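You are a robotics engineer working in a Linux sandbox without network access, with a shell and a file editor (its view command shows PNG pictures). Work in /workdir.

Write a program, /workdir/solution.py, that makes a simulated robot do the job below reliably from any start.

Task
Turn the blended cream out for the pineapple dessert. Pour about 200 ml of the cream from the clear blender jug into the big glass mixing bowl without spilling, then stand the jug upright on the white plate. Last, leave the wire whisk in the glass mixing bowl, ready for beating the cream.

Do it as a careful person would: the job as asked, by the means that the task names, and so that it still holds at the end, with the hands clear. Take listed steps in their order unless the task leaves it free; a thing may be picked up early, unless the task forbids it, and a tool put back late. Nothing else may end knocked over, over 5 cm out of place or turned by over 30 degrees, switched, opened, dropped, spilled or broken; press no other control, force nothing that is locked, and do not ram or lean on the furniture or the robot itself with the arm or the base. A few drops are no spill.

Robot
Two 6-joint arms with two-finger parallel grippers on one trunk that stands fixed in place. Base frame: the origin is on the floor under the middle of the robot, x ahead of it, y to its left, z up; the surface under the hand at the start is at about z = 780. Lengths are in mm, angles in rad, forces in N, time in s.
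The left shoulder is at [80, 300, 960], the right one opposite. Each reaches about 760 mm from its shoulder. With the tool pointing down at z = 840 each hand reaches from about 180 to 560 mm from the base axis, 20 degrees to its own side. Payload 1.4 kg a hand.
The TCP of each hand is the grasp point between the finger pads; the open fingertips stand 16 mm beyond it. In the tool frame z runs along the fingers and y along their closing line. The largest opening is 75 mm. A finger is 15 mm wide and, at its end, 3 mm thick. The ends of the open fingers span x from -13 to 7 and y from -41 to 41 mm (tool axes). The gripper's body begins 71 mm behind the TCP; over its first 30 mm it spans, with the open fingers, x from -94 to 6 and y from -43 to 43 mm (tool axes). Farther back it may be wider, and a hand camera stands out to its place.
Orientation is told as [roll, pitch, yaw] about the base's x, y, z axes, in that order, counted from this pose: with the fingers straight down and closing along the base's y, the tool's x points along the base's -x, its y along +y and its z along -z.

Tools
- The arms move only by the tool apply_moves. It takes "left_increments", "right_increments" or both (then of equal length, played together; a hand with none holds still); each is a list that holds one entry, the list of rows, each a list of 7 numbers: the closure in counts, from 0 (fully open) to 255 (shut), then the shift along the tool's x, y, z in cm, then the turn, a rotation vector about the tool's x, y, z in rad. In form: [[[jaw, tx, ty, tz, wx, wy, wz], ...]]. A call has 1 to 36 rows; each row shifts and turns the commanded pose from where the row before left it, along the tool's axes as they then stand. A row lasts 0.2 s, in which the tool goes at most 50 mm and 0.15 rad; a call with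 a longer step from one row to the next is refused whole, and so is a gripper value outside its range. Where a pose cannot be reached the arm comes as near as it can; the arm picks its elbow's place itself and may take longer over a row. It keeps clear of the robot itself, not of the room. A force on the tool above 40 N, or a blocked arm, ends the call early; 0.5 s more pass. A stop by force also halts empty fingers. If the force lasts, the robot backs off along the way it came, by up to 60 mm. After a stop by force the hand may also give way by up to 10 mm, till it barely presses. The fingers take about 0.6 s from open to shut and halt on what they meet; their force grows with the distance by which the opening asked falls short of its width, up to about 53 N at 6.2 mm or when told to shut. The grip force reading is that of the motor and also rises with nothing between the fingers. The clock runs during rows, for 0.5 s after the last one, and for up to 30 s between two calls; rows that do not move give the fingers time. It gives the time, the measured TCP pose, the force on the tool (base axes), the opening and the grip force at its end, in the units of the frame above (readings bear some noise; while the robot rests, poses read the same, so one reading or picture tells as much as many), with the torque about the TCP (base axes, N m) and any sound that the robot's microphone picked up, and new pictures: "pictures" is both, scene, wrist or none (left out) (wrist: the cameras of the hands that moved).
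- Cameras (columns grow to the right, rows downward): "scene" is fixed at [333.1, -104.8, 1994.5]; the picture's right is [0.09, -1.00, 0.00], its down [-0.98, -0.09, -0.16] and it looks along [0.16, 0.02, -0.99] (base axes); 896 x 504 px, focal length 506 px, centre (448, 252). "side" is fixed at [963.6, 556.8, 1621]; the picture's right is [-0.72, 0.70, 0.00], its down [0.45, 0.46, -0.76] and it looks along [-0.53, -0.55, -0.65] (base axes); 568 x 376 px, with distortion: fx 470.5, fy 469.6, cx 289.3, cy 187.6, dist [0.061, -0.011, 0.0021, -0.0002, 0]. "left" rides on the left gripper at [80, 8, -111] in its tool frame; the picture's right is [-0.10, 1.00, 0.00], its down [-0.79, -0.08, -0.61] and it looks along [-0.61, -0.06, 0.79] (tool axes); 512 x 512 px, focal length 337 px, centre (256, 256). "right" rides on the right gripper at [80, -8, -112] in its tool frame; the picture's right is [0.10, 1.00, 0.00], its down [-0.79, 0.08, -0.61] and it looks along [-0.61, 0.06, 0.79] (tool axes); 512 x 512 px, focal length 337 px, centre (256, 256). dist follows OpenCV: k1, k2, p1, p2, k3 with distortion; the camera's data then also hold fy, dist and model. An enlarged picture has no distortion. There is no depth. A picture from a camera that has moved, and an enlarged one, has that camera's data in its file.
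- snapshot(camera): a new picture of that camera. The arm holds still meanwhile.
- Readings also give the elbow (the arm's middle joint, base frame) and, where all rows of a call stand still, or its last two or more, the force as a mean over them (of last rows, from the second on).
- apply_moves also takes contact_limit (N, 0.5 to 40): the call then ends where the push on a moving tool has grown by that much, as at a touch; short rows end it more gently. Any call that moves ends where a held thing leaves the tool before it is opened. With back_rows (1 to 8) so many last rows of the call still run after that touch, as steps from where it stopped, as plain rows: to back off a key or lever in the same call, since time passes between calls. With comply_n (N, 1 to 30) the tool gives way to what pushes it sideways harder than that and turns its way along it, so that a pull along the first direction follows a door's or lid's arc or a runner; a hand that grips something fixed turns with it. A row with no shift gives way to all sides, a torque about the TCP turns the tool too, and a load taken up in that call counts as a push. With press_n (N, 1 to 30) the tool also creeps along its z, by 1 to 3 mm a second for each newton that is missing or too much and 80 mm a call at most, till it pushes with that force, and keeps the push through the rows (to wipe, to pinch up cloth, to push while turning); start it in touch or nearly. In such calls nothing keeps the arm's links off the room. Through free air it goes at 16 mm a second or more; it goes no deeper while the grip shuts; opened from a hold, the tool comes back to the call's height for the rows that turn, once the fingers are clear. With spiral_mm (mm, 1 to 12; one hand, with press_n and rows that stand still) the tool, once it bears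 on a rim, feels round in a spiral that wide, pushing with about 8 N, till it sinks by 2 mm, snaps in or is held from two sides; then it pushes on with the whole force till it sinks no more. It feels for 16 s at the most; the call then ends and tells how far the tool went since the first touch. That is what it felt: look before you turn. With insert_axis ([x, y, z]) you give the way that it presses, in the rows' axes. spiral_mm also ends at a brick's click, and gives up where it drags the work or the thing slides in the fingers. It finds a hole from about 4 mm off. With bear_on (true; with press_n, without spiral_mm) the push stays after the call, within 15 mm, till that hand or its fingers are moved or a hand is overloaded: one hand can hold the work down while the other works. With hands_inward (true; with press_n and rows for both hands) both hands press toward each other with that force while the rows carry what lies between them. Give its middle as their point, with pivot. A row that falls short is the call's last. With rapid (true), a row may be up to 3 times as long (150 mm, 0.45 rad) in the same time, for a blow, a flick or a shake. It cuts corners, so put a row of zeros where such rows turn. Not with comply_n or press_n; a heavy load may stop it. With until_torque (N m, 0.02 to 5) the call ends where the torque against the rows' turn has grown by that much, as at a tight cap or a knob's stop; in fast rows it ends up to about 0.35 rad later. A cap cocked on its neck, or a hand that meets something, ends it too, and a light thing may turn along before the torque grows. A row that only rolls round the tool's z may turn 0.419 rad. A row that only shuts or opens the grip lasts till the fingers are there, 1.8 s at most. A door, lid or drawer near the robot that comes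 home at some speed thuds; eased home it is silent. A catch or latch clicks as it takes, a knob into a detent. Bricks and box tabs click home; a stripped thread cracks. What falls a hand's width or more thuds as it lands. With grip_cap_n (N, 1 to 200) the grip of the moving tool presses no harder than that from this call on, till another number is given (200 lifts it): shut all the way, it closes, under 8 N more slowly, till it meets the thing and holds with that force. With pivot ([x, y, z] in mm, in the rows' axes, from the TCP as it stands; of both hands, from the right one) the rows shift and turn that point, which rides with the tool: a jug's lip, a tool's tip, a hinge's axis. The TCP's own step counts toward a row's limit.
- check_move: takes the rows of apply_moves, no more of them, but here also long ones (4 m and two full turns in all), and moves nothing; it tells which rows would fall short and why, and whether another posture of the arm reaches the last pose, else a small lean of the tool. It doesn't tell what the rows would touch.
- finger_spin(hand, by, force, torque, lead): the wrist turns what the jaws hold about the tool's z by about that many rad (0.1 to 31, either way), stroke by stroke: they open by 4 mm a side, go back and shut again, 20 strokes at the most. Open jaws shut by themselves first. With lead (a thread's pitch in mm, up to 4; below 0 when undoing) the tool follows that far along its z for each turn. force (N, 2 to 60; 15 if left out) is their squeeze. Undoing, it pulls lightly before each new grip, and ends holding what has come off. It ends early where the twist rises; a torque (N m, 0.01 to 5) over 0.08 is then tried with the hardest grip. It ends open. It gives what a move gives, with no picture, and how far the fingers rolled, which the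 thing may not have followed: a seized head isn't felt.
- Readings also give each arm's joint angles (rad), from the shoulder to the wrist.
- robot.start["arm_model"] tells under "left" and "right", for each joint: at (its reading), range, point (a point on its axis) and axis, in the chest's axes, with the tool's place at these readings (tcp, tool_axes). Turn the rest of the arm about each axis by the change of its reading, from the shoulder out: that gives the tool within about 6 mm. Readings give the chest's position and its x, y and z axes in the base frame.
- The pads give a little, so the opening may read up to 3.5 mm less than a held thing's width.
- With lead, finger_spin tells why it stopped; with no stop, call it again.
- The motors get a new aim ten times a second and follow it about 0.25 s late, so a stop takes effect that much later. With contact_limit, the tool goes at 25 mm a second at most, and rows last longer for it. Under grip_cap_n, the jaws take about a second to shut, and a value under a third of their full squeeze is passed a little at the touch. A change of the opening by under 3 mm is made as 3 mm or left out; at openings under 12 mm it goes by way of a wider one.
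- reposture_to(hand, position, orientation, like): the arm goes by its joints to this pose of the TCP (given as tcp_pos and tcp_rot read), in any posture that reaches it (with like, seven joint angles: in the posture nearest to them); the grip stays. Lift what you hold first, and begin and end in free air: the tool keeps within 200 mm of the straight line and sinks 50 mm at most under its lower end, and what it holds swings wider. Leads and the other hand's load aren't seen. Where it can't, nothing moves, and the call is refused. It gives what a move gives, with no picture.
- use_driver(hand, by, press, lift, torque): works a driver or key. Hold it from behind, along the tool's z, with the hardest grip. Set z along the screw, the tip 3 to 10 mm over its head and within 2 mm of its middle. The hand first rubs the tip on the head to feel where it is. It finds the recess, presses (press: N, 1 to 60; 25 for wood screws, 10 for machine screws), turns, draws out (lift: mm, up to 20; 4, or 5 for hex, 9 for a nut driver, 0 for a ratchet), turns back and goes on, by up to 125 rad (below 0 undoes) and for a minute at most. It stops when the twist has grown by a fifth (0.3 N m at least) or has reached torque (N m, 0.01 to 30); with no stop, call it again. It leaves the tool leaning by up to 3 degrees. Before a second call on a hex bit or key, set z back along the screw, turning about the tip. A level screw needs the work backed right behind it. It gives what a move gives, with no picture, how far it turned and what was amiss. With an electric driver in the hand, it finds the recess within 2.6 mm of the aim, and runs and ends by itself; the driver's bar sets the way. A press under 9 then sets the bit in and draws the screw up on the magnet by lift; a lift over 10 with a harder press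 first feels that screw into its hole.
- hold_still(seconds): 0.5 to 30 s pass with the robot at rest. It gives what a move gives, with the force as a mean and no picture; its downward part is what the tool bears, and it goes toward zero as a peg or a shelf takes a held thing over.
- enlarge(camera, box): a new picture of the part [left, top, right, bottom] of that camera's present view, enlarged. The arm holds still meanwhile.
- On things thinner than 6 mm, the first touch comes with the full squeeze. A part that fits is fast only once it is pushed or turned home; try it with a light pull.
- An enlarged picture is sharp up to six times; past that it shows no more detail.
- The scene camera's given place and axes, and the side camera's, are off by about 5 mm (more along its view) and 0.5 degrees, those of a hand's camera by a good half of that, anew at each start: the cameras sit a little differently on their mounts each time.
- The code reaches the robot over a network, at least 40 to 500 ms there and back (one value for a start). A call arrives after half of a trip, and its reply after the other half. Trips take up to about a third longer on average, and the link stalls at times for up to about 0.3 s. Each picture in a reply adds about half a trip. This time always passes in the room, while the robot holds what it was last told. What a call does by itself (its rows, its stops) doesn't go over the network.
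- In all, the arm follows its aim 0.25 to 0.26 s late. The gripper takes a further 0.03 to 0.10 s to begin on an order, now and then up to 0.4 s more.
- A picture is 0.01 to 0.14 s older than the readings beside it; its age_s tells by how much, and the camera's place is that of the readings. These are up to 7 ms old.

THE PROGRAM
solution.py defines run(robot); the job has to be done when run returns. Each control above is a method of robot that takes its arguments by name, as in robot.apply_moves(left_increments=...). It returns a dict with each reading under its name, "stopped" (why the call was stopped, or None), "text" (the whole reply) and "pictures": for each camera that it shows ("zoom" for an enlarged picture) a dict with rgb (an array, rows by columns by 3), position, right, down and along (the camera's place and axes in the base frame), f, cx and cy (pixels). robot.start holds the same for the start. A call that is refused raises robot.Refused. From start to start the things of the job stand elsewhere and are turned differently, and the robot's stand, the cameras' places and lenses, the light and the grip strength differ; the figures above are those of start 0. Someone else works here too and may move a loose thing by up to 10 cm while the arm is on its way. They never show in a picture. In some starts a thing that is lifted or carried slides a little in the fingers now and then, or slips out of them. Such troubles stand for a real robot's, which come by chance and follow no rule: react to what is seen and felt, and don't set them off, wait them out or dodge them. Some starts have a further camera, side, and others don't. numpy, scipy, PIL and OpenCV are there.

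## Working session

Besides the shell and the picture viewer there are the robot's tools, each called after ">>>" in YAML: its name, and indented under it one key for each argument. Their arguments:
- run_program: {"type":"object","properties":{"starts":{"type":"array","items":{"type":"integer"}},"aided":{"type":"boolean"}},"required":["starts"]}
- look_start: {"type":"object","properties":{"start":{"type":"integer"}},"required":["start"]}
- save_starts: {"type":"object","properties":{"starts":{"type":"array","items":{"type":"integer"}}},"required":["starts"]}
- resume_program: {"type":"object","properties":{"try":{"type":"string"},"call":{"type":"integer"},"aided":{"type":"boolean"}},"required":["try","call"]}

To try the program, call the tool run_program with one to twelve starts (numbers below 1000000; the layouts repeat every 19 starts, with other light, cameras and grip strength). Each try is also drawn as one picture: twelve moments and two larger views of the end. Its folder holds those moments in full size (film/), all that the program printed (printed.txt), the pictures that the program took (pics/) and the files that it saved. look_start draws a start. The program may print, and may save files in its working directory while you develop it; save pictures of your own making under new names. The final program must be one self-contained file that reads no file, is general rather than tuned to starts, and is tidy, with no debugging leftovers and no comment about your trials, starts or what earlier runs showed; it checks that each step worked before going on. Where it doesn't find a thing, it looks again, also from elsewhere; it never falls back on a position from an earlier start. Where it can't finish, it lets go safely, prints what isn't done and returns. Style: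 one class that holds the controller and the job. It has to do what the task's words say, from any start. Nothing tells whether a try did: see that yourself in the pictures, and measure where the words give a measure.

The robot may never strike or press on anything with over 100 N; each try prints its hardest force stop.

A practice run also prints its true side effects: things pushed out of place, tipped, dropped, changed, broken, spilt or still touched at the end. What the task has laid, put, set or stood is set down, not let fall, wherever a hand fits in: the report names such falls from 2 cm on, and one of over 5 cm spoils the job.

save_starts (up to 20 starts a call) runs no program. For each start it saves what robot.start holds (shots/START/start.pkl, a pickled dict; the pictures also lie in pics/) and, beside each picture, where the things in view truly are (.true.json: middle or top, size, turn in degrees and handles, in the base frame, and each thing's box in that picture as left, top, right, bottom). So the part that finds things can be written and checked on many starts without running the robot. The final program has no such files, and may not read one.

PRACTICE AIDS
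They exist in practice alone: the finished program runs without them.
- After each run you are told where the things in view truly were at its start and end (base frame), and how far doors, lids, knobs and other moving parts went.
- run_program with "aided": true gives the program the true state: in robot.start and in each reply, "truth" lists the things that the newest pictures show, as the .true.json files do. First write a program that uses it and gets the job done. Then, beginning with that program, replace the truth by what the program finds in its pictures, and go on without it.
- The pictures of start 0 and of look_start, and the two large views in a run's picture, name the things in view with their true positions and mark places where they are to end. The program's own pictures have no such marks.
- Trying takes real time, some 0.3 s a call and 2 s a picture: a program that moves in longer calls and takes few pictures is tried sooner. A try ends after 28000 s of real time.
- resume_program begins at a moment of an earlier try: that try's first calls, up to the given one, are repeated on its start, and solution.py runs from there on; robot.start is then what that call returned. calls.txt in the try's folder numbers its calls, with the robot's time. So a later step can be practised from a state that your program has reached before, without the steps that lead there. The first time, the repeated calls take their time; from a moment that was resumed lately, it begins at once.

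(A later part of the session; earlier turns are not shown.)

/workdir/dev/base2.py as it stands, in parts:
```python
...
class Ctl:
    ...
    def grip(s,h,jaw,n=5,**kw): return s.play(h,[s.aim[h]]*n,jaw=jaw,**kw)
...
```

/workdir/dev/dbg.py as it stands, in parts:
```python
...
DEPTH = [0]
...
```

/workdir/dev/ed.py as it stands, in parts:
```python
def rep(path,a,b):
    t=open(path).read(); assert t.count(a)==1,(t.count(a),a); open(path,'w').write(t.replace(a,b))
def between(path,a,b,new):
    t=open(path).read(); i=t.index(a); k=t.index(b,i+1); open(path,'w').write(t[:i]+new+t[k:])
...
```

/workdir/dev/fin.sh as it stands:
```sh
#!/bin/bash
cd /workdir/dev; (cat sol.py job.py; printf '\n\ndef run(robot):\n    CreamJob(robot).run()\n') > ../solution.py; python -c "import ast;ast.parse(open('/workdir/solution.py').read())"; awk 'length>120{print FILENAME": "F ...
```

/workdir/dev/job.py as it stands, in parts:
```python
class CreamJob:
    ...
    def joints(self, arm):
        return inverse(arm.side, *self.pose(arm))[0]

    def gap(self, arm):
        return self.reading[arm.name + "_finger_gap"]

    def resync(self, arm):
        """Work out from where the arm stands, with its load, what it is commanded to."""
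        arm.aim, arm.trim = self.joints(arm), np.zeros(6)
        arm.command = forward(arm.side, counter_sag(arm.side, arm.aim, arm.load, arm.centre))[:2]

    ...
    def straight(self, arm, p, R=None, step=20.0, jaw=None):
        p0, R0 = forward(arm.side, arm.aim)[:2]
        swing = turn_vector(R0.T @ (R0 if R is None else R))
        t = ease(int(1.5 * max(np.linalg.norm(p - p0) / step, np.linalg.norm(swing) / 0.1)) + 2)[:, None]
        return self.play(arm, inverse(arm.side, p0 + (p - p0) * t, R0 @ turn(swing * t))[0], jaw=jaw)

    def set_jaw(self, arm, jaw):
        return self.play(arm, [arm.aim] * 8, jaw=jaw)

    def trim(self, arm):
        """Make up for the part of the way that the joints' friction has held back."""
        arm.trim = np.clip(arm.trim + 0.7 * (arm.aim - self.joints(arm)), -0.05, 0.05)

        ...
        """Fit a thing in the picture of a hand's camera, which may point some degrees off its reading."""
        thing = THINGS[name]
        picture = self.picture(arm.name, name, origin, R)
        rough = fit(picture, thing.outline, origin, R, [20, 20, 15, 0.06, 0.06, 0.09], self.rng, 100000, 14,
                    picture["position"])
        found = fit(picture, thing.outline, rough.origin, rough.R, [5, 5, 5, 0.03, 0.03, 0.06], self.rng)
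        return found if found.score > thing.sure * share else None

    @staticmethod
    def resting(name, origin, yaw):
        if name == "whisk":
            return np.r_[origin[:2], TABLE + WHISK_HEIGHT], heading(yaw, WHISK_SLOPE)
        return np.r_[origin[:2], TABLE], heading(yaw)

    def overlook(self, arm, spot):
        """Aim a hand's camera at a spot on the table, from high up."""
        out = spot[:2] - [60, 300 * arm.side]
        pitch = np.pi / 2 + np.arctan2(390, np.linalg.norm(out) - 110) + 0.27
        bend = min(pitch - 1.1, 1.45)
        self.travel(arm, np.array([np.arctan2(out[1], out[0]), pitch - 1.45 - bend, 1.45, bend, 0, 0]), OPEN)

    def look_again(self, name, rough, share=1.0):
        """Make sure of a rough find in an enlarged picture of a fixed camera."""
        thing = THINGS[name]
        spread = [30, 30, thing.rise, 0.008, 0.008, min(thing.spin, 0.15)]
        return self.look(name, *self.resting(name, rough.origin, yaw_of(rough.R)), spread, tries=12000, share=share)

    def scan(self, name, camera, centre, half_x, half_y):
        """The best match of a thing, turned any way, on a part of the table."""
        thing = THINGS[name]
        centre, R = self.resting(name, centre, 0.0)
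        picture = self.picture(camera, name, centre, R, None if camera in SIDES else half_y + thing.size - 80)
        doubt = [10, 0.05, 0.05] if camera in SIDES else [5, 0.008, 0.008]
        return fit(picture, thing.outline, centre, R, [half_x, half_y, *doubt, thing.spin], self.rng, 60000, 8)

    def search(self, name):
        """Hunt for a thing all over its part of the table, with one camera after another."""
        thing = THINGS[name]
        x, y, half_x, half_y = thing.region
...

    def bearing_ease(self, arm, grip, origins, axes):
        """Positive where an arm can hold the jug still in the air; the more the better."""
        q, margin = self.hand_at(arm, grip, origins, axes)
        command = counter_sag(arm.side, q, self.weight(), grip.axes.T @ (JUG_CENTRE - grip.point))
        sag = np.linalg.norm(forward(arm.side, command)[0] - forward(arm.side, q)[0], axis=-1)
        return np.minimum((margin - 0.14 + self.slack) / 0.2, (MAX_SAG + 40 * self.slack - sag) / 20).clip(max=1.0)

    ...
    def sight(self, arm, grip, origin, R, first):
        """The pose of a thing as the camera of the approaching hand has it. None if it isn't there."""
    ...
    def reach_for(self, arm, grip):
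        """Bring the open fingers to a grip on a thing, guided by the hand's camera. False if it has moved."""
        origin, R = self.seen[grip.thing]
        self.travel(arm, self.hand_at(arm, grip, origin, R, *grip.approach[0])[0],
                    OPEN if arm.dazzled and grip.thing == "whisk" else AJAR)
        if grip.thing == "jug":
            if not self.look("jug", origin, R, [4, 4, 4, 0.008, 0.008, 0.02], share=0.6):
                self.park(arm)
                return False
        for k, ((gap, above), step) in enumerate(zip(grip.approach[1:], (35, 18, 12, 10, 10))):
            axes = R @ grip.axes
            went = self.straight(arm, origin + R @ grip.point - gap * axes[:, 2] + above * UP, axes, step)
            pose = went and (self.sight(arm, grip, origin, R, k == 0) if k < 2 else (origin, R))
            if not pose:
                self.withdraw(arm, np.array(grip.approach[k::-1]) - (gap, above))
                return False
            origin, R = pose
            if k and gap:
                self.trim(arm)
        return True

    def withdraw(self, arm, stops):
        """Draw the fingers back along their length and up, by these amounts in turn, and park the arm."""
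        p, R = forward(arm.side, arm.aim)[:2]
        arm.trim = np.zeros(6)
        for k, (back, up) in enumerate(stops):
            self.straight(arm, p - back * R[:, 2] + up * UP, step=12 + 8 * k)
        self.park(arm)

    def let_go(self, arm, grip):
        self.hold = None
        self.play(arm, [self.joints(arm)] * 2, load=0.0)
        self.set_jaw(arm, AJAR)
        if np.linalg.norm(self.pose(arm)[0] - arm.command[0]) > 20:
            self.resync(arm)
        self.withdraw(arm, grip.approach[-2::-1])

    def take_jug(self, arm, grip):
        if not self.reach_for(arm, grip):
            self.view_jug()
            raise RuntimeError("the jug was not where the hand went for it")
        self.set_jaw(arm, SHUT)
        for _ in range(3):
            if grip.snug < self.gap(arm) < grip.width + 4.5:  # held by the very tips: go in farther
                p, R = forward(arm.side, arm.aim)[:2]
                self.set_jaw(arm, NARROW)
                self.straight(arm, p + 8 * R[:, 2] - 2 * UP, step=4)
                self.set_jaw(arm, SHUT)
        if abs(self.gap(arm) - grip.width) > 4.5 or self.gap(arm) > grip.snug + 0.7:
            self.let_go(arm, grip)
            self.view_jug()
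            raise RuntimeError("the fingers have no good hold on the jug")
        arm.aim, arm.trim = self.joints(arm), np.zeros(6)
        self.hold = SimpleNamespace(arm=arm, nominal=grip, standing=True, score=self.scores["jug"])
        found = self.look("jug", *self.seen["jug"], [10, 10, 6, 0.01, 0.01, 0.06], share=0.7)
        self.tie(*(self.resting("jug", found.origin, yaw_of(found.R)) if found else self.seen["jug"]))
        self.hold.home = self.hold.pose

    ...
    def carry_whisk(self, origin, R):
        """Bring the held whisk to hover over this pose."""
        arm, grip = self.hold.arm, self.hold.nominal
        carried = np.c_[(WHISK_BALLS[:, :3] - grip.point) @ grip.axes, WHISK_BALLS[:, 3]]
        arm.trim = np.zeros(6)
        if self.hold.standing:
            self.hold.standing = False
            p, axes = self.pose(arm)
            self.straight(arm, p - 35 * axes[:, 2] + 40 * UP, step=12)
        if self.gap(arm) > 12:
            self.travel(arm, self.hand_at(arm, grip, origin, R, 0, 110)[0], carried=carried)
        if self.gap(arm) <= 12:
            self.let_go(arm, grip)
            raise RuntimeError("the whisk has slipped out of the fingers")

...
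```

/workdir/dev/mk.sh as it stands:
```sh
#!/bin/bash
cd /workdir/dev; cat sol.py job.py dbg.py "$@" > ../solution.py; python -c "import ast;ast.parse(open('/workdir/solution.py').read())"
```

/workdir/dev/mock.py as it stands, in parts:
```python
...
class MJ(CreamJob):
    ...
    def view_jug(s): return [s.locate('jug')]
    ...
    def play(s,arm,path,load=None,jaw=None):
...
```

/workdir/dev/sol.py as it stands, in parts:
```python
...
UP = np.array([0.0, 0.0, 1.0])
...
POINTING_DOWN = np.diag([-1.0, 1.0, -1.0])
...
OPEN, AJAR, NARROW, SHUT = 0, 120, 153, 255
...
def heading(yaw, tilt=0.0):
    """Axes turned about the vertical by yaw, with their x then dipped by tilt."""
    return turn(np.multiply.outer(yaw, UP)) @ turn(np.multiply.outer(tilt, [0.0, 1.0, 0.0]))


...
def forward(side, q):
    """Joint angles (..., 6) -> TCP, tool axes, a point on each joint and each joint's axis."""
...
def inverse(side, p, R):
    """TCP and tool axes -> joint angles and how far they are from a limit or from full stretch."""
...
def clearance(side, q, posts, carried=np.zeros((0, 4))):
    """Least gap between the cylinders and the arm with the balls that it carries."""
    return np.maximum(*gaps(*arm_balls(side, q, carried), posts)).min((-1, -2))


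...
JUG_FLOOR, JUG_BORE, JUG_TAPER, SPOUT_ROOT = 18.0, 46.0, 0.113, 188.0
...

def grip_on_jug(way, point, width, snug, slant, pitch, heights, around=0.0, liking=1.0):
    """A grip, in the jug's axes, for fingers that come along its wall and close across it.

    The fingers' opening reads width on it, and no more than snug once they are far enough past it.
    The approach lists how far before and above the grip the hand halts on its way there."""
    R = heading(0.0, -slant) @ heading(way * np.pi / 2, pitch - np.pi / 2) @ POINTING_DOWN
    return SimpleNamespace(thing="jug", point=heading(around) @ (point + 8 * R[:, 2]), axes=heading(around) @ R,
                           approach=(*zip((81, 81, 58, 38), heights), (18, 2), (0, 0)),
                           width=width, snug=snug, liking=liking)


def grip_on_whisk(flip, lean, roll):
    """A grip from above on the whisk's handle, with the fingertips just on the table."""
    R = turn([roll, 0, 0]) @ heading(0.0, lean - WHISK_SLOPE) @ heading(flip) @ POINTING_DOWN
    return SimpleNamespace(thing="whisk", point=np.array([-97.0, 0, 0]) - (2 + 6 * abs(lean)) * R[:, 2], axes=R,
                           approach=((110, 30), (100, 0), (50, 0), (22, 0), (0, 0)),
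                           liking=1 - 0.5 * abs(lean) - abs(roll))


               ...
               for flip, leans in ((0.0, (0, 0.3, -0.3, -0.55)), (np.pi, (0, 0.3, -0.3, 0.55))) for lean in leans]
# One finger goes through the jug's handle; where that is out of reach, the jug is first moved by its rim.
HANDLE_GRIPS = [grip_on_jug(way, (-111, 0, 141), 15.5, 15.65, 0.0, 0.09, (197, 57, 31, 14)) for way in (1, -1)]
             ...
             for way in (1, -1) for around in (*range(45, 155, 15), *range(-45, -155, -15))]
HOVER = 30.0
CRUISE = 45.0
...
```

```bash
cd /workdir/dev; cat dbg.py f3.py f4h.py f4.py ed.py; cat lg.sh last.sh dv.sh
```

```text
# ======== development logging ========
import pickle, time, traceback, os
np.set_printoptions(linewidth=200, suppress=True, precision=1)
LOG = open('log.txt', 'w')
def log(*a):
    print(*a, file=LOG); LOG.flush()
class Counted:
    def __init__(s, robot, n=0): s.r = robot; s.n = n; s.start = robot.start; s.Refused = robot.Refused; s.last = robot.start; s.truth = {}; s.note(robot.start)
    def note(s, r):
        t = r.get('truth')
        if t:
            for x in (t['things'] if isinstance(t, dict) else t): s.truth[x['name']] = x
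    def __getattr__(s, k):
        f = getattr(s.r, k)
        def g(**kw):
            s.n += 1; r = f(**kw); s.last = r if 'time' in r else s.last; s.note(r)
            if r.get('stopped'): log('  !! call', s.n, 'stopped:', r['stopped'])
            for line in r.get('text', '').split('\n'):
                if 'sound' in line.lower() or 'hear' in line.lower() or 'short' in line.lower(): log('  ~~ call', s.n, line[:200])
            return r
        return g
NAMES = dict(jug='blender jug', bowl='glass mixing bowl', plate='side plate', whisk='whisk')
def fp(o, R): return '(%.0f %.0f %.0f y%.1f t%.1f s%.1f)' % (*o, np.degrees(yaw_of(R)), np.degrees(tilt_of(R)), np.degrees(np.arcsin(R[2, 1])))
def show(a):
    if isinstance(a, SimpleNamespace):
        if hasattr(a, 'side'): return a.name
        if hasattr(a, 'merit'): return show(a.pose) + ' m%.2f' % a.merit
        if hasattr(a, 'score'): return fp(a.origin, a.R) + ' %.3f' % a.score
        if hasattr(a, 'point'):
            return next((f'{n}{k}' for n in ('HANDLE_GRIPS', 'STEEP_GRIPS', 'RIM_GRIPS', 'WHISK_GRIPS') for k, g in enumerate(globals().get(n, [])) if g is a), 'grip')
    if isinstance(a, np.ndarray):
        if a.shape == (5,): return '[%.0f %.0f %.0f y%.1f t%.1f]' % (*a[:3], *np.degrees(a[3:]))
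        if a.size > 6: return '<%s>' % 'x'.join(map(str, a.shape))
        return str(np.round(a, 2).tolist())
    if isinstance(a, (tuple, list)): return '(' + ', '.join(map(show, a)) + ')'
    if isinstance(a, (float, np.floating)): return '%.2f' % a
    if callable(a): return getattr(a, '__name__', 'fn')
    return str(a)[:60]
DEPTH = [0]
def traced(name):
    f = getattr(CreamJob, name, None)
    if f is None: return
    if isinstance(CreamJob.__dict__[name], staticmethod): f = (lambda f0: lambda self, *a, **k: f0(*a, **k))(f)
    def g(self, *a, **k):
        log('  ' * DEPTH[0] + f'[{self.robot.n}|{self.robot.last.get("time", 0):.0f}s] {name}', *map(show, a))
        DEPTH[0] += 1
        try: r = f(self, *a, **k)
        except RuntimeError as e:
            if DEPTH[0] == 1: log('  !! RAISED', e)
            raise
        finally: DEPTH[0] -= 1
        if r is not None: log('  ' * DEPTH[0] + f'  {name} ->', show(r))
        return r
    g.__name__ = name
    setattr(CreamJob, name, g)
for _n in TRACE if 'TRACE' in globals() else ('no_plan search scan view_jug in_bowl gauge take_jug turn_jug set_down let_go carry fetch_jug reach_for pour_to pour_cream measure_cream plan_whisk measure_standing take_whisk put_back lay_whisk place_jug place_whisk recover give_up').split(): traced(_n)
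_fit = fit
FITS = []
def fit(picture, outline, origin, R, spread, rng, tries=6000, keep=3, pivot=None):
    r = _fit(picture, outline, origin, R, spread, rng, tries, keep, pivot)
    name = next((n for n, t in THINGS.items() if t.outline is outline), '?')
    cam = 'wrist' if picture['position'][2] < 1500 and picture['position'][0] < 800 and picture['rgb'].shape[0] == picture['rgb'].shape[1] else 'fixed'
    d = R.T @ (r.origin - origin)
    log('  ' * DEPTH[0] + f'[{JOB[0].robot.n}] fit {name} {picture["camera"]}', show(r), 'd', np.round(d), np.round(np.degrees(turn_vector(R.T @ r.R)), 1))
    FITS.append((JOB[0].robot.n, name, origin, R, spread, r.origin, r.R, r.score, JOB[0].robot.truth.get(NAMES.get(name)), {k: picture[k] for k in ('f', 'cx', 'cy', 'position')})); pickle.dump(FITS, open('fits.pkl', 'wb'))
    return r
_play = CreamJob.play
def play(self, arm, path, load=None, jaw=None):
    ok = _play(self, arm, path, load, jaw)
    if VERBOSE or not ok or arm.load or (self.pose(arm)[0][2] < 1000 and len(path) and arm.aim is not None):
        p, R = self.pose(arm); a, B = forward(arm.side, arm.aim)[:2]
        log('  ' * DEPTH[0] + f'[{self.robot.n}] {arm.name} at', np.round(p), 'err', np.round(p - a), np.round(np.degrees(turn_vector(R @ B.T)), 1), 'lag %.0f' % np.linalg.norm(p - arm.command[0]), 'gap', self.gap(arm), 'F', self.reading[arm.name + '_contact_force'])
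    return ok
CreamJob.play = play
JOB = [None]; VERBOSE = False
def checkpoint(job, tag):
    d = {k: v for k, v in job.__dict__.items() if k not in ('robot',)}
    pickle.dump(d, open(f'ck_{tag}.pkl', 'wb')); log('CHECKPOINT', tag, 'call', job.robot.n)
def restore(robot, path):
    job = CreamJob.__new__(CreamJob); job.__dict__.update(pickle.load(open(path, 'rb'))); job.robot = Counted(robot); JOB[0] = job
    return job
def begin(robot):
    JOB[0] = CreamJob(Counted(robot)); return JOB[0]
def guarded(f):
    def run(robot):
        try: f(robot)
        except Exception: log(traceback.format_exc()); print('EXC')
    return run

_mc = CreamJob.measure_cream
def measure_cream(self, jugs, up=None):
    jugs = list(jugs)
    if len(jugs) > 1: log('   each', [show(_mc(self, [j], up)) for j in jugs])
    return _mc(self, jugs, up)
CreamJob.measure_cream = measure_cream
_ach=CreamJob.achieve
def achieve(self,step):
    r=_ach(self,step); checkpoint(self,step.__name__); return r
CreamJob.achieve=achieve
@guarded
def run(robot):
    j=begin(robot); j.run()
    if not j.hold:
        global PORTION; PORTION=0
        v=j.measure_standing(); log('FINAL keep',j.keep,'wedge',j.volume,'upright',v); print('poured', j.keep+200-v)
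    import resource; log('PEAK MB',resource.getrusage(0).ru_maxrss//1024)
def relative(j, guess=None):
    """jug in the hand by the hand's camera"""
    hold=j.hold; arm=hold.arm; g=hold.nominal
    p,A=j.pose(arm); R0=A@g.axes.T
    pic=j.picture(arm.name,'near jug',p-R0@g.point,R0)
    n=20000
    gate,swing,slide=j.rng.uniform([-0.9,-0.8,-25],[0.9,0.8,55],(n,3)).T
    R=turn(swing[:,None]*A[:,1])@R0@heading(gate)
    o=p-R@g.point-slide[:,None]*R[:,:,2]+j.rng.normal(size=(n,1))*8*A[:,2]
    ol=THINGS['near jug'].outline
    v=np.concatenate([match(pic,pic['maps'][0],ol,o[k:k+500],R[k:k+500]) for k in range(0,n,500)])
    f=best_of(_fit(pic,ol,o[k],R[k],[6,6,6,.05,.05,.05],j.rng,1000,1) for k in np.argsort(-v)[:6])
    r=np.degrees(turn_vector(R0.T@f.R)); pt=f.R.T@(p-f.origin)
    log('      HAND rel rot',np.round(r,1),'tcp in jug',np.round(pt),'%.2f'%f.score)
def obs(j,tag):
    hold=j.hold
    j.look('jug',hold.origin,hold.R,[20,20,20,0.15,0.15,0.15],'scene',tries=20000,share=0.3)
    relative(j)
def setup(robot, pre):
    j=restore(robot,'/workdir/runs/044_start2017/ck_pour_cream.pkl')
    j.reading=robot.start
    r=j.arms['right']; r.jaw=AJAR; r.load=0.0; j.resync(r)
    arm=j.arms['left']; arm.jaw=AJAR
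    p,R=j.pose(arm); p=p-[-2,-4,4]; R=turn(-np.radians([-0.5,-0.7,-0.7]))@R
    arm.aim=inverse(arm.side,p,R)[0]; arm.trim=np.zeros(6); arm.command=(p+[2,0,-2],R)
    j.hold=None
    if pre:
        j.set_jaw(arm,NARROW)
        h=p-8*R[:,2]; T=turn(-np.radians(pre)*UP)
        j.straight(arm,h+T@(p-h),T@R,step=4)
    j.set_jaw(arm,SHUT)
    arm.aim,arm.trim=j.joints(arm),np.zeros(6)
    j.seen['jug']=j.resting('jug',np.array([529.,106,780]),np.radians(90.2))
    j.hold=hold=SimpleNamespace(arm=arm,nominal=HANDLE_GRIPS[1],standing=True,score=0.43)
    f=j.look('jug',*j.seen['jug'],[10,10,6,.01,.01,.1],share=.5)
    j.tie(*j.resting('jug',f.origin,yaw_of(f.R)))
    return j
def trial(robot, pre, rounds=2):
    j=setup(robot,pre); hold=j.hold
    relative(j)
    a=hold.pose+[0,0,70,0,0]; b=np.array([530,302,852,np.radians(105),0])
    way=np.vstack([[hold.pose]*3,hold.pose+(a-hold.pose)*ease(7)[:,None]])
    j.move_jug(way,np.r_[.3,.6,.85,np.ones(7)]*j.weight()); obs(j,'lift')
    for goal in [b,a]*rounds:
        j.move_jug(hold.pose+(goal-hold.pose)*ease(15)[:,None]); obs(j,'move')
def trial2(robot, pre, lean, lift=7, n=15, rounds=2, height=70):
    j=setup(robot,pre); hold=j.hold; arm=hold.arm
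    j.robot.snapshot(camera='left')
    g=hold.grip; p0,A0=forward(arm.side,arm.aim)[:2]
    A1=turn(np.radians(lean)*np.cross(A0[:,2],UP))@A0
    t=ease(lift)[:,None]; sw=turn_vector(A0.T@A1)
    path=inverse(arm.side,p0+t*height*UP,A0@turn(sw*t))[0]
    j.play(arm,np.vstack([[arm.aim]*3,path]),np.r_[.3,.6,.85,np.ones(lift)]*j.weight())
    def see():
        p,A=forward(arm.side,arm.aim)[:2]; R=A@g.axes.T
        j.look('jug',p-hold.offset-R@g.point,R,[20,20,20,0.15,0.15,0.15],'scene',tries=20000,share=0.3)
    see()
    a=(p0+height*UP,A1); b=(a[0]+[30,200,0],heading(0.26)@A1)
    for p,A in [b,a]*rounds:
        q,B=forward(arm.side,arm.aim)[:2]; t=ease(n)[:,None]
        if not j.play(arm,inverse(arm.side,q+(p-q)*t,B@turn(turn_vector(B.T@A)*t))[0]): break
        see()
    j.robot.snapshot(camera='left')
@guarded
def run(robot):
    j=setup(robot,0); hold=j.hold
    a=hold.pose+[0,0,70,0,0]
    way=np.vstack([[hold.pose]*3,hold.pose+(a-hold.pose)*ease(21)[:,None]])
    j.move_jug(way[:-3],np.r_[.3,.6,.85,np.ones(18)]*j.weight())
    u,v,s=project(j.cameras['scene'],np.array([530,70,930.]))
    for k in range(8):
        r=j.robot.enlarge(camera='scene',box=[int(u-190*s),int(v-190*s),int(u+190*s),int(v+190*s)])
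        log(r.get('time'),r.get('left_finger_gap'),r.get('left_grasp_force'),r.get('left_tcp_pos'))
def rep(path,a,b):
    t=open(path).read(); assert t.count(a)==1,(t.count(a),a); open(path,'w').write(t.replace(a,b))
def between(path,a,b,new):
    t=open(path).read(); i=t.index(a); k=t.index(b,i+1); open(path,'w').write(t[:i]+new+t[k:])
S,J='/workdir/dev/sol.py','/workdir/dev/job.py'
#!/bin/bash
# lg.sh RUN FROM TO : compact log lines between calls
awk -v a=$2 -v b=$3 '{ if (match($0,/\[[0-9]+[]|]/)) n=substr($0,RSTART+1,RLENGTH-2)+0; if (n>=a && n<=b) print }' /workdir/runs/$1/log.txt | sed 's/  */ /g; s/\. / /g; s/\.\]/]/g' | cut -c1-${4:-150}
#!/bin/bash
sed 's/  */ /g; s/\. / /g; s/\.\]/]/g' /workdir/runs/$(ls /workdir/runs | tail -1)/log.txt | cut -c1-${1:-130}
#!/bin/bash
# compact list of pose deviations of the last run
./last.sh 200 | awk '/left at|right at/{for(i=1;i<=NF;i++) if($i=="gap") g=$(i+1)} /fit jug/{s=$0; sub(/.*\) /,"",s); gsub(/[][]/," ",s); n=split(s,a," "); printf "z%s s%.0f y%.0f g%s%s | ", a[5],a[6],a[8],g,(a[1]<0.3?"?":"")} /!!|Error/{print}'; echo
```

```bash
cd /workdir/dev; cp sol.py sol_044.py; cp job.py job_044.py; cat mock.py mr.py mp.py | cut -c1-220; ./fin.sh
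```

```text
exec(open('u2.py').read()); exec(open('job.py').read())
import traceback,os
class Mock:
    class Refused(Exception): pass
    def __init__(s,i,shift=None,cam=None):
        s.start=pickle.load(open('../shots/0/start.pkl','rb')); s.t=0; s.n=0; s.r=dict(s.start); s.notes=[]; s.world={n:truepose(i,n) for n in NAMES}; s.V=275; s.minm=9; s.maxsag=0; s.minc=(999,'')
        if cam: s.start['pictures']={**{k:s.start['pictures'][k] for k in SIDES},**{k:v for k,v in cam.items() if k!='id'}}
        for n,d in (shift or {}).items(): s.world[n]=(s.world[n][0]+d,s.world[n][1])
        s.cmd={h:(np.array(s.start[h+'_tcp_pos']),Rotation.from_euler('xyz',s.start[h+'_tcp_rot']).as_matrix()@POINTING_DOWN) for h in SIDES}
    def hold_still(s,seconds): s.t+=seconds; s.n+=1; return s.r
    def apply_moves(s,pictures=None,**kw):
        (k,rows),=kw.items(); h=k.split('_')[0]; rows=rows[0]; assert 1<=len(rows)<=36; p,R=s.cmd[h]; arm=s.job.arms[h]
        for r in rows:
            assert np.linalg.norm(r[1:4])<=5 and np.linalg.norm(r[4:])<=.15 and np.isfinite(r).all()
            p,R=p+R@np.array(r[1:4])*10,R@turn(r[4:]); m=inverse(arm.side,p,R)[1]; s.minm=min(s.minm,m)
        s.cmd[h]=p,R; s.t+=.2*len(rows)+.7; s.n+=1; s.r=dict(s.r); s.r['stopped']=None
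        a,B=forward(arm.side,arm.aim)[:2]; s.r[h+'_tcp_pos']=a; s.r[h+'_tcp_rot']=Rotation.from_matrix(B@POINTING_DOWN.T).as_euler('xyz'); s.r[h+'_finger_gap']=getattr(s,'width',15) if rows[-1][0]==255 else 40
        return s.r
class MJ(CreamJob):
    def look(s,name,origin,R,*a,**k): s.robot.t+=1; return SimpleNamespace(origin=origin,R=R,score=.4,picture=None)
    def glimpse(s,name,origin,R,*a,**k): return s.look(name,origin,R)
    def view_jug(s): return [s.locate('jug')]
    def search(s,name): o,R=s.robot.world[name]; return SimpleNamespace(origin=o,R=R,score=.4,picture=None)
    def measure_cream(s,jugs,up=None): return s.robot.V,.5
    def scan(s,name,*a): return s.search(name)
    def in_bowl(s): return np.linalg.norm((s.robot.world['whisk'][0]-s.robot.world['bowl'][0])[:2])<80
    def play(s,arm,path,load=None,jaw=None):
        path=np.array(path); held=[s.hold.nominal.thing] if s.hold else []
        m=np.minimum(path-LOWER,UPPER-path).min()
        if m<.02: s.robot.notes.append(f'!limit{m:.2f}@{sys._getframe(2).f_code.co_name}')
        if sys._getframe(1).f_code.co_name=='travel':
            c=clearance(arm.side,path,s.posts(*held)).min()
            if c<s.robot.minc[0]: s.robot.minc=(round(c),sys._getframe(2).f_code.co_name)
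        r=super().play(arm,path,load,jaw)
        s.robot.maxsag=max(s.robot.maxsag,np.linalg.norm(arm.command[0]-forward(arm.side,arm.aim)[0]))
        if s.hold and s.hold.nominal.thing=='jug': s.robot.V=min(s.robot.V,volume_kept(s.hold.pose[4]) if s.hold.pose[4]>1 else 999)
        return r
    def take_jug(s,arm,grip): s.robot.notes.append(f'take{arm.name[0]}'+("+-"[grip is HANDLE_GRIPS[1] or grip is STEEP_GRIPS[1]]+'S'*(grip.liking<1) if grip.width>12 else 'RIM')); s.robot.width=grip.width; super().take_j
    def take_whisk(s): s.robot.width=18; super().take_whisk()
    def set_down(s,g,*a): s.robot.notes.append('down%s(%d,%d,%d)'%('' if s.bearing_ease(s.hold.arm,s.hold.grip,g[:3],heading(g[3]))>-.2 else '!',*g[:2],np.degrees(g[3]))); super().set_down(g,*a)
    def lay_whisk(s,o,R):
        g=s.hold.nominal; s.robot.notes.append(f'whisk{s.hold.arm.name[0]}{[k for k,x in enumerate(WHISK_GRIPS) if x is g][0]}y{np.degrees(yaw_of(R)):.0f}'); s.robot.world['whisk']=o,R; super().lay_whisk(o,R)
def go(i,shift=None,cam=None):
    r=Mock(i,shift,cam); j=MJ(r); r.job=j; t=time.time(); import io,contextlib; b=io.StringIO()
    try:
        with contextlib.redirect_stdout(b): j.run()
        if os.environ.get("SHOW"): print(b.getvalue()[:-90])
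    except Exception as e: print(i,"EXC",repr(e),traceback.extract_tb(e.__traceback__)[-1][1:3])
    out=b.getvalue().strip(); ok=out.startswith('The cream')
    return ok,f"{i} {shift or ''} {' '.join(r.notes)} V{r.V:.0f} t{r.t:.0f} n{r.n} m{r.minm:.2f} sag{r.maxsag:.0f} c{r.minc} cpu{time.time()-t:.0f} "+('' if ok else out[:70])
if __name__=='__main__':
    for i in map(int,sys.argv[1:]) if sys.argv[1:] else range(19): print(go(i)[1],flush=True)
__name__='x'; exec(open('mock.py').read())
part=int(sys.argv[1]); N=int(sys.argv[2]); bad=0; n=0
def shapes(name,o,R):
    return {'jug':[(o,62),(o-95*R[:,0],20)],'bowl':[(o,116)],'plate':[(o,100)],'whisk':[(o+x*R[:,0],r) for x,_,_,r in WHISK_BALLS]}[name]
for i in range(part,19,2):
    ok,t=go(i)
    if not ok or '!limit' in t: print(t[:200])
    g=np.random.default_rng(i); W={k:truepose(i,k) for k in NAMES}
    for name in list(NAMES)*N:
        for _ in range(200):
            a=g.uniform(0,6.28); d=g.uniform(50,100)*np.array([np.cos(a),np.sin(a),0]); A=shapes(name,W[name][0]+d,W[name][1])
            if any(p[0]-.6*r<350 or p[0]+r>max(740,max(q[0]+s for q,s in shapes(name,*W[name]))) for p,r in A): continue
            if all(np.linalg.norm((p-q)[:2])>r+s+10 for k in W if k!=name for p,r in A for q,s in shapes(k,*W[k])): break
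        else: continue
        ok,t=go(i,{name:np.round(d)}); n+=1
        if not ok: bad+=1; print(t.replace('array','')[:210],flush=True)
print(bad,'of',n)
__name__='x'; exec(open('mock.py').read())
part=int(sys.argv[1]); N=int(sys.argv[2]); bad=n=0; g=np.random.default_rng(part+10)
_look=MJ.look
def look(s,name,o,R,*a,**k):
    if sys._getframe(1).f_code.co_name=='take_jug': o,R=o+np.r_[g.normal(0,8,2),0],heading(g.normal(0,.08))@R
    return _look(s,name,o,R,*a,**k)
MJ.look=look
_np=MJ.no_plan
def no_plan(s,r): s.robot.notes.append('NP:'+r[-12:].replace(' ','_')); return _np(s,r)
MJ.no_plan=no_plan
for i in range(part,19,2):
    for _ in range(N):
        c=g.normal(0,9,2); sh={k:np.round(np.r_[c+g.normal(0,7,2),0]) for k in NAMES}
        ok,t=go(i,sh); n+=1; bad+=not ok
        if not ok or 'NP' in t or t.count('take')>3 or '!limit' in t: print(ok,i,sh['jug'][:2],t.split('}')[1][:190],flush=True)
print(bad,'of',n)
../solution.py: 462
../solution.py: 498
../solution.py: 575
../solution.py: 791
../solution.py: 888
../solution.py: 1004
../solution.py: 1182
```

>>> run_program:
  starts: [3000,3001]

```text
start 3000: the program ran to its end; ended at 412 s after 199 calls; force stops 0; side effects: none; picture: runs/060_start3000/film.png
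truly, at the start (base frame, mm): blender jug middle [659.0, 84.0, 891.0], turned -88.0 degrees; glass mixing bowl middle [592.0, -338.0, 830.0], turned -141.0 degrees; side plate middle [482.0, 307.0, 790.0], turned -3.0 degrees; whisk middle [429.0, 12.0, 807.0], turned 93.0 degrees; teaspoon middle [792.0, 224.0, 834.0], turned -75.0 degrees; small black cup middle [798.0, 195.0, 808.0], turned -90.0 degrees; filler cap middle [765.0, 500.0, 801.0], turned -70.0 degrees; blender lid middle [765.0, 500.0, 792.0], turned -70.0 degrees; drinking glass middle [808.0, -190.0, 826.0], turned -90.0 degrees
truly, at the end (base frame, mm): blender jug middle [489.0, 318.0, 897.0], turned -114.0 degrees; glass mixing bowl middle [592.0, -338.0, 830.0], turned -141.0 degrees; side plate middle [482.0, 307.0, 790.0], turned -3.0 degrees; whisk middle [572.0, -292.0, 869.0], turned -63.0 degrees
truly, parts that move: blender speed dial turns from 0 (shut) to 135 (open) degrees: 0 at the start, 0 to 0 on the way, 0 at the end; pulse button slides from 0 (shut) to 3 (open) mm: -0 at the start, -0 to -0 on the way, -0 at the end
The cream is poured, the jug stands on the plate and the whisk lies in the bowl.

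start 3001: the program ran to its end; ended at 392 s after 179 calls; force stops 0; side effects: none; picture: runs/060_start3001/film.png
truly, at the start (base frame, mm): blender jug middle [619.0, 36.0, 891.0], turned -22.0 degrees; glass mixing bowl middle [583.0, -223.0, 830.0], turned 2.0 degrees; side plate middle [485.0, 338.0, 790.0], turned 10.0 degrees; whisk middle [410.0, -30.0, 807.0], turned -90.0 degrees; teaspoon middle [742.0, 224.0, 834.0], turned -75.0 degrees; small black cup middle [748.0, 195.0, 808.0], turned -90.0 degrees; drinking glass middle [758.0, -190.0, 826.0], turned -90.0 degrees; filler cap middle [715.0, 500.0, 801.0], turned -70.0 degrees; blender lid middle [715.0, 500.0, 792.0], turned -70.0 degrees
truly, at the end (base frame, mm): blender jug middle [489.0, 354.0, 897.0], turned -102.0 degrees; glass mixing bowl middle [583.0, -223.0, 830.0], turned 2.0 degrees; side plate middle [485.0, 338.0, 790.0], turned 10.0 degrees; whisk middle [610.0, -268.0, 867.0], turned 116.0 degrees
truly, parts that move: blender speed dial turns from 0 (shut) to 135 (open) degrees: 0 at the start, 0 to 0 on the way, 0 at the end; pulse button slides from 0 (shut) to 3 (open) mm: -0 at the start, -0 to -0 on the way, -0 at the end; jug safety pin slides from 0 (shut) to 5 (open) mm: -0 at the start, -0 to -0 on the way, -0 at the end
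The cream is poured, the jug stands on the plate and the whisk lies in the bowl.
```

```bash
cd /workdir/dev; cat > e21.py <<'EOF'
from ed import *
between(S,'def grip_on_jug(','def grip_on_whisk(','''def grip_on_jug(way, point, width, snug, slant, pitch, heights, twist=0.0, around=0.0, liking=1.0):
    """A grip, in the jug's axes, for fingers that come along its wall and close across it.

    The fingers' opening reads width on it, and no more than snug once they are far enough past it.
    The approach lists how far before and above the grip the hand halts on its way there.
    At the end of that the hand turns toward the jug by twist."""
    R = heading(0.0, -slant) @ heading(way * (np.pi / 2 + twist), pitch - np.pi / 2) @ POINTING_DOWN
    return SimpleNamespace(thing="jug", point=heading(around) @ (point + DEPTH * R[:, 2]), axes=heading(around) @ R,
                           approach=(*zip((81, 81, 58, 38), heights), (18, 2), (0, 0)),
                           twist=way * twist, width=width, snug=snug, liking=liking)


''')
rep(S,'''                           liking=1 - 0.5 * abs(lean) - abs(roll))''','''                           twist=0.0, liking=1 - 0.5 * abs(lean) - abs(roll))''')
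between(S,'# One finger goes through','HOVER = 30.0','''# One finger goes through the jug's handle. The twist makes the jug's weight swing it against the hand, not away.
HANDLE_GRIPS = [grip_on_jug(way, (-111, 0, 141), 15.5, 15.65, 0.0, 0.09, (197, 57, 31, 14), TWIST) for way in (1, -1)]
# With the wrist higher, the hand passes over the bowl or the whisk.
STEEP_GRIPS = [grip_on_jug(way, (-111, 0, 141), 15.5, 15.65, 0.0, 0.15, (185, 71, 49, 22), TWIST, liking=0.4)
               for way in (1, -1)]
# Where the handle is out of reach, the jug is first moved by its rim.
RIM_GRIPS = [grip_on_jug(way, (-71, 0, 212), 8.0, np.inf, JUG_TAPER, 0.5, (45, 45, 24, 10), around=np.radians(around))
             for way in (1, -1) for around in (*range(45, 155, 15), *range(-45, -155, -15))]
''')
rep(S,'def grip_on_jug(','''DEPTH = 8.0  # how far the TCP goes past what the fingers close on
TWIST = 0.28


def grip_on_jug(''')
between(J,'    @staticmethod\n    def hand_at(','    def bearing_ease(','''    @staticmethod
    def tool_at(grip, origins, axes, stop=None):
        """TCP and tool axes for a grip on a thing in these poses, or for a stop (before, above) on the way there."""
        R, p = axes @ grip.axes, origins + axes @ grip.point
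        if stop is None:
            return p, R
        entering = heading(-grip.twist) @ R
        return p - DEPTH * R[..., 2] + (DEPTH - stop[0]) * entering[..., 2] + stop[1] * UP, entering

    def hand_at(self, arm, grip, origins, axes, stop=None):
        """Joint angles for that, and their margin."""
        return inverse(arm.side, *self.tool_at(grip, origins, axes, stop))

    def approach_ease(self, arm, grip, origins, axes, posts=None):
        """Positive where a hand can come down and take a thing in these poses; the more the better."""
        posts, worst = self.posts(grip.thing) if posts is None else posts, 1.0
        for stop in (*grip.approach, None):
            q, margin = self.hand_at(arm, grip, origins, axes, stop)
            room = clearance(arm.side, q, posts) - 6 + 130 * self.slack
            worst = np.minimum(worst, np.minimum((margin - 0.12 + self.slack) / 0.2, room / 25))
        return worst

''')
rep(J,'self.hand_at(arm, grip, origin, R, *grip.approach[0])[0]','self.hand_at(arm, grip, origin, R, grip.approach[0])[0]')
rep(J,'self.hand_at(arm, grip, origin, R, 0, 110)[0]','self.hand_at(arm, grip, origin, R, (0, 110))[0]')
between(J,'        for k, ((gap, above), step) in enumerate(','    def withdraw(','''        for k, (stop, step) in enumerate(zip(grip.approach[1:], (35, 18, 12, 10, 10))):
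            went = self.straight(arm, *self.tool_at(grip, origin, R, stop), step)
            pose = went and (self.sight(arm, grip, origin, R, k == 0) if k < 2 else (origin, R))
            if not pose:
                self.withdraw(arm, np.array(grip.approach[k::-1]) - stop)
                return False
            origin, R = pose
            if k and stop[0]:
                self.trim(arm)
        return True

''')
between(J,'    def let_go(','        if abs(self.gap(arm) - grip.width) > 4.5','''    def twist(self, arm, angle):
        """Turn the hand about the handle that is between its fingers."""
        p, R = forward(arm.side, arm.aim)[:2]
        self.straight(arm, p + DEPTH * (heading(angle) @ R - R)[:, 2], heading(angle) @ R)

    def let_go(self, arm, grip):
        self.hold = None
        self.play(arm, [self.joints(arm)] * 2, load=0.0)
        self.set_jaw(arm, NARROW if grip.twist else AJAR)
        if np.linalg.norm(self.pose(arm)[0] - arm.command[0]) > 20:
            self.resync(arm)
        if grip.twist:
            self.twist(arm, -grip.twist)
            self.set_jaw(arm, AJAR)
        self.withdraw(arm, grip.approach[-2::-1])

    def take_jug(self, arm, grip):
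        if not self.reach_for(arm, grip):
            self.view_jug()
            raise RuntimeError("the jug was not where the hand went for it")
        if grip.twist:
            self.set_jaw(arm, NARROW)
            self.twist(arm, grip.twist)
        self.set_jaw(arm, SHUT)
        for _ in range(3):
            if grip.snug < self.gap(arm) < grip.width + 4.5:  # held by the very tips: go in farther
                p, R = forward(arm.side, arm.aim)[:2]
                self.set_jaw(arm, NARROW)
                self.straight(arm, p + 8 * R[:, 2] - 2 * UP, step=4)
                self.set_jaw(arm, SHUT)
''')
rep('/workdir/dev/dbg.py','DEPTH = [0]','NEST = [0]')
t=open('/workdir/dev/dbg.py').read().replace('DEPTH[0]','NEST[0]'); open('/workdir/dev/dbg.py','w').write(t)
EOF
python e21.py; cat u2.py | cut -c1-200; (python mock.py 0 1 2 3 4 5 6 7 8 9 > /tmp/m1 2>&1 &  python mock.py 10 11 12 13 14 15 16 17 18 > /tmp/m2 2>&1; wait); cat /tmp/m1 /tmp/m2 | cut -c1-230
```

```text
exec(open('/workdir/dev/sol.py').read())
from util import *
import glob,pickle,time,sys
np.set_printoptions(linewidth=200,suppress=True,precision=2)
NAMES=dict(jug='blender jug',bowl='glass mixing bowl',plate='side plate',whisk='whisk')
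def truepose(i,name,T=None):
    t=(T or truth(i))[NAMES[name]]; y=np.radians(t['yaw'])
    if name=='jug': return np.array([*t['centre'][:2],780.])+heading(y)@[19.5,0,0],heading(y)
    if name=='whisk': return np.array([*t['centre'][:2],799.7]),heading(y,-.073)
    return np.array([*t['centre'][:2],780.]),np.eye(3)
def draw(c,o,R,M,s=1,im=None,col=(255,0,0)):
    im=cv2.resize(c['rgb'],None,fx=s,fy=s,interpolation=cv2.INTER_CUBIC) if im is None else im
    u,v,_=trace(c,M,o[None],R[None])
    for a,b in zip(u[0],v[0]):
        if abs(a)<3000 and abs(b)<3000: cv2.circle(im,(int(((a+.5)*s-.5)*16),int(((b+.5)*s-.5)*16)),16,col,-1,cv2.LINE_AA,4)
    return im
def pic(path,near,outline=None):
    c=load(path.replace('.png','')); c['maps']=line_maps(c,near,np.arange(4.)[:,None]*np.ones(10) if outline is None else outline); return c
def fp(o, R): return '(%.0f %.0f %.0f y%.1f t%.1f s%.1f)' % (*o, np.degrees(yaw_of(R)), np.degrees(tilt_of(R)), np.degrees(np.arcsin(R[2, 1])))
rng=np.random.default_rng(0)
def runfits(run):
    """fits logged in a run, each with its picture path"""
    F=pickle.load(open(f'/workdir/runs/{run}/fits.pkl','rb')); P=[p for p in sorted(glob.glob(f'/workdir/runs/{run}/pics/*.png')) if not p.split('/')[-1].startswith('000')]
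    return F,P
def fitpics(run):
    """(fit tuple, picture path) for each logged fit"""
    F,P=runfits(run); C=[json.load(open(p[:-4]+'.json')) for p in P]; out=[]; k=0
    for f in F:
        for j in range(k,len(P)):
            c=C[j]
            if np.allclose(c['position'],f[9]['position'],atol=.06 if c['f']<400 else 30) and abs(c['f']-f[9]['f'])<.1 and abs(c['cx']-f[9]['cx'])<.1 and abs(c['cy']-f[9]['cy'])<.1:
                out.append((f,P[j])); k=j+1; break
    return out
0  taker+ down(468,302,14) whiskr5y108 V73 t227 n67 m0.09 sag68 c(82, 'park') cpu1 
1  taker+S down(494,236,14) whiskr2y77 V73 t226 n66 m0.02 sag60 c(65, 'carry_whisk') cpu1 
2  takel- down!(650,25,90) taker- down(570,210,85) whiskr7y118 V73 t284 n88 m0.09 sag67 c(41, 'park') cpu3 
3  takelRIM down(575,50,-59) taker+ down(575,25,-80) takel+ down(533,309,-119) whiskr5y112 V73 t334 n105 m0.09 sag69 c(58, 'park') cpu8 
4  taker- down(482,248,90) whiskr5y98 V73 t230 n67 m0.08 sag65 c(61, 'carry_whisk') cpu1 
5  taker+ down(550,75,-80) takel+ down(457,320,-105) whiskr5y-118 V73 t284 n87 m0.09 sag67 c(81, 'park') cpu2 
6  taker+S down(481,249,14) whiskr5y114 V73 t227 n67 m0.09 sag67 c(89, 'park') cpu1 
7  takelRIM down(575,25,110) taker- down(575,0,80) takel- down(629,239,40) whiskr2y-87 V73 t335 n104 m0.09 sag68 c(37, 'carry_whisk') cpu8 
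8  taker+S down!(575,175,-59) takel+ down(502,357,-105) whiskr2y-67 V73 t281 n86 m0.09 sag55 c(26, 'carry_whisk') cpu2 
9  taker- down(575,-75,80) takel- down(518,316,115) whiskl9y-105 whiskr15y122 V73 t341 n107 m0.09 sag62 c(45, 'park') cpu3 
10  takel+ down(459,363,-105) whiskr5y-108 V73 t225 n66 m0.09 sag64 c(68, 'carry_whisk') cpu1 
11  takelRIM down(600,75,-119) takel+ down(494,347,-105) whiskr15y-114 V73 t275 n83 m0.09 sag70 c(39, 'park') cpu6 
12  taker+ down(600,-50,-100) takel+ down(588,282,-130) whiskr7y-118 V73 t286 n87 m0.09 sag62 c(45, 'park') cpu2 
13  taker- down(442,204,95) whiskr5y-118 V73 t226 n66 m0.09 sag62 c(50, 'carry_whisk') cpu1 
14  taker- down!(675,75,90) takel- down(556,293,45) whiskr18y-90 V73 t292 n87 m0.07 sag53 c(23, 'carry_whisk') cpu2 
15  taker- down(575,150,90) takel- down(461,344,119) whiskr5y98 V73 t289 n88 m0.07 sag70 c(81, 'park') cpu1 
16  takel+ down(575,50,-70) taker+ down(575,25,-90) takel+ down(571,275,-130) whiskr7y-108 V73 t344 n108 m0.09 sag69 c(44, 'park') cpu4 
17  takel+ down!(600,-100,-100) taker+ down(600,-100,-100) takel+ down(482,307,-119) whiskr2y-87 V73 t343 n107 m0.09 sag66 c(60, 'carry_whisk') cpu4 
18  taker+ down(550,75,-80) takel+ down(485,338,-105) whiskr5y-108 V73 t285 n87 m0.09 sag67 c(81, 'park') cpu1 
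```

```bash
cd /workdir/dev; grep -n "TWIST\|DEPTH" sol.py job.py | cut -c1-140; mkdir -p /tmp/old; cp sol_044.py /tmp/old/sol.py; cp job_044.py /tmp/old/job.py; sed "s#exec(open('u2.py').read()); exec(open('job.py').read())#exec(open('u2.py').read().replace('/workdir/dev/sol.py','/tmp/old/sol.py')); exec(open('/tmp/old/job.py').read())#" mock.py > /tmp/old/mock.py; PYTHONPATH=/workdir/dev python /tmp/old/mock.py 2>&1 | sed 's/ whisk.*//' | cut -c1-150
```

```text
sol.py:439:DEPTH = 8.0  # how far the TCP goes past what the fingers close on
sol.py:440:TWIST = 0.28
sol.py:450:    return SimpleNamespace(thing="jug", point=heading(around) @ (point + DEPTH * R[:, 2]), axes=heading(around) @ R,
sol.py:466:HANDLE_GRIPS = [grip_on_jug(way, (-111, 0, 141), 15.5, 15.65, 0.0, 0.09, (197, 57, 31, 14), TWIST) for way in (1, -1)]
sol.py:468:STEEP_GRIPS = [grip_on_jug(way, (-111, 0, 141), 15.5, 15.65, 0.0, 0.15, (185, 71, 49, 22), TWIST, liking=0.4)
job.py:318:        return p - DEPTH * R[..., 2] + (DEPTH - stop[0]) * entering[..., 2] + stop[1] * UP, entering
job.py:468:        self.straight(arm, p + DEPTH * (heading(angle) @ R - R)[:, 2], heading(angle) @ R)
Traceback (most recent call last):
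  File "/tmp/old/mock.py", line 1, in <module>
    exec(open('u2.py').read().replace('/workdir/dev/sol.py','/tmp/old/sol.py')); exec(open('/tmp/old/job.py').read())
    ~~~~^^^^^^^^^^^^^^^^^^^^^^^^^^^^^^^^^^^^^^^^^^^^^^^^^^^^^^^^^^^^^^^^^^^^^^^
  File "<string>", line 1, in <module>
  File "<string>", line 13, in <module>
ModuleNotFoundError: No module named 'cv2'
```

```bash
cd /workdir/dev; cp /tmp/old/mock.py mock_old.py; python mock_old.py 2>&1 | sed 's/ whisk.*//' | cut -c1-150
```

```text
0  taker+ down(550,-125,-100) takel+ down(468,302,-119)
1  taker+ down(494,236,20)
2  takel- down!(650,25,90) taker- down(575,0,70) takel- down(570,210,100)
3  takel- down(575,100,110) taker- down(550,75,80) takel- down(533,309,105)
4  taker- down(482,248,80)
5  taker+ down(550,25,-90) takel+ down(457,320,-105)
6  taker+ down(481,249,25)
7  takelRIM down(575,25,110) taker- down(575,0,70) takel- down(629,239,119)
8  taker+S down!(575,175,-50) takel+ down(502,357,-105)
9  taker- down(575,-100,59) takel- down(518,316,105)
10  takel+ down(459,363,-105)
11  takelRIM down(600,175,119) taker- down(600,125,70) takel- down(494,347,105)
12  taker+ down(600,-50,-100) takel+ down(588,282,-119)
13  taker- down(442,204,170)
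14  taker- down!(675,125,100) takel- down(556,293,110)
15  taker- down(525,150,80) takel- down(461,344,105)
16  takel+ down!(575,25,-90) taker+ down(575,25,-90) takel+ down(571,275,-119)
17  takel+ down!(600,-100,-100) taker+ down(600,-100,-100) takel+ down(482,307,-119)
18  taker+ down(550,25,-90) takel+ down(485,338,-105)
```

```bash
cd /workdir/dev; ./mk.sh f3.py
```

```text
(no output)
```

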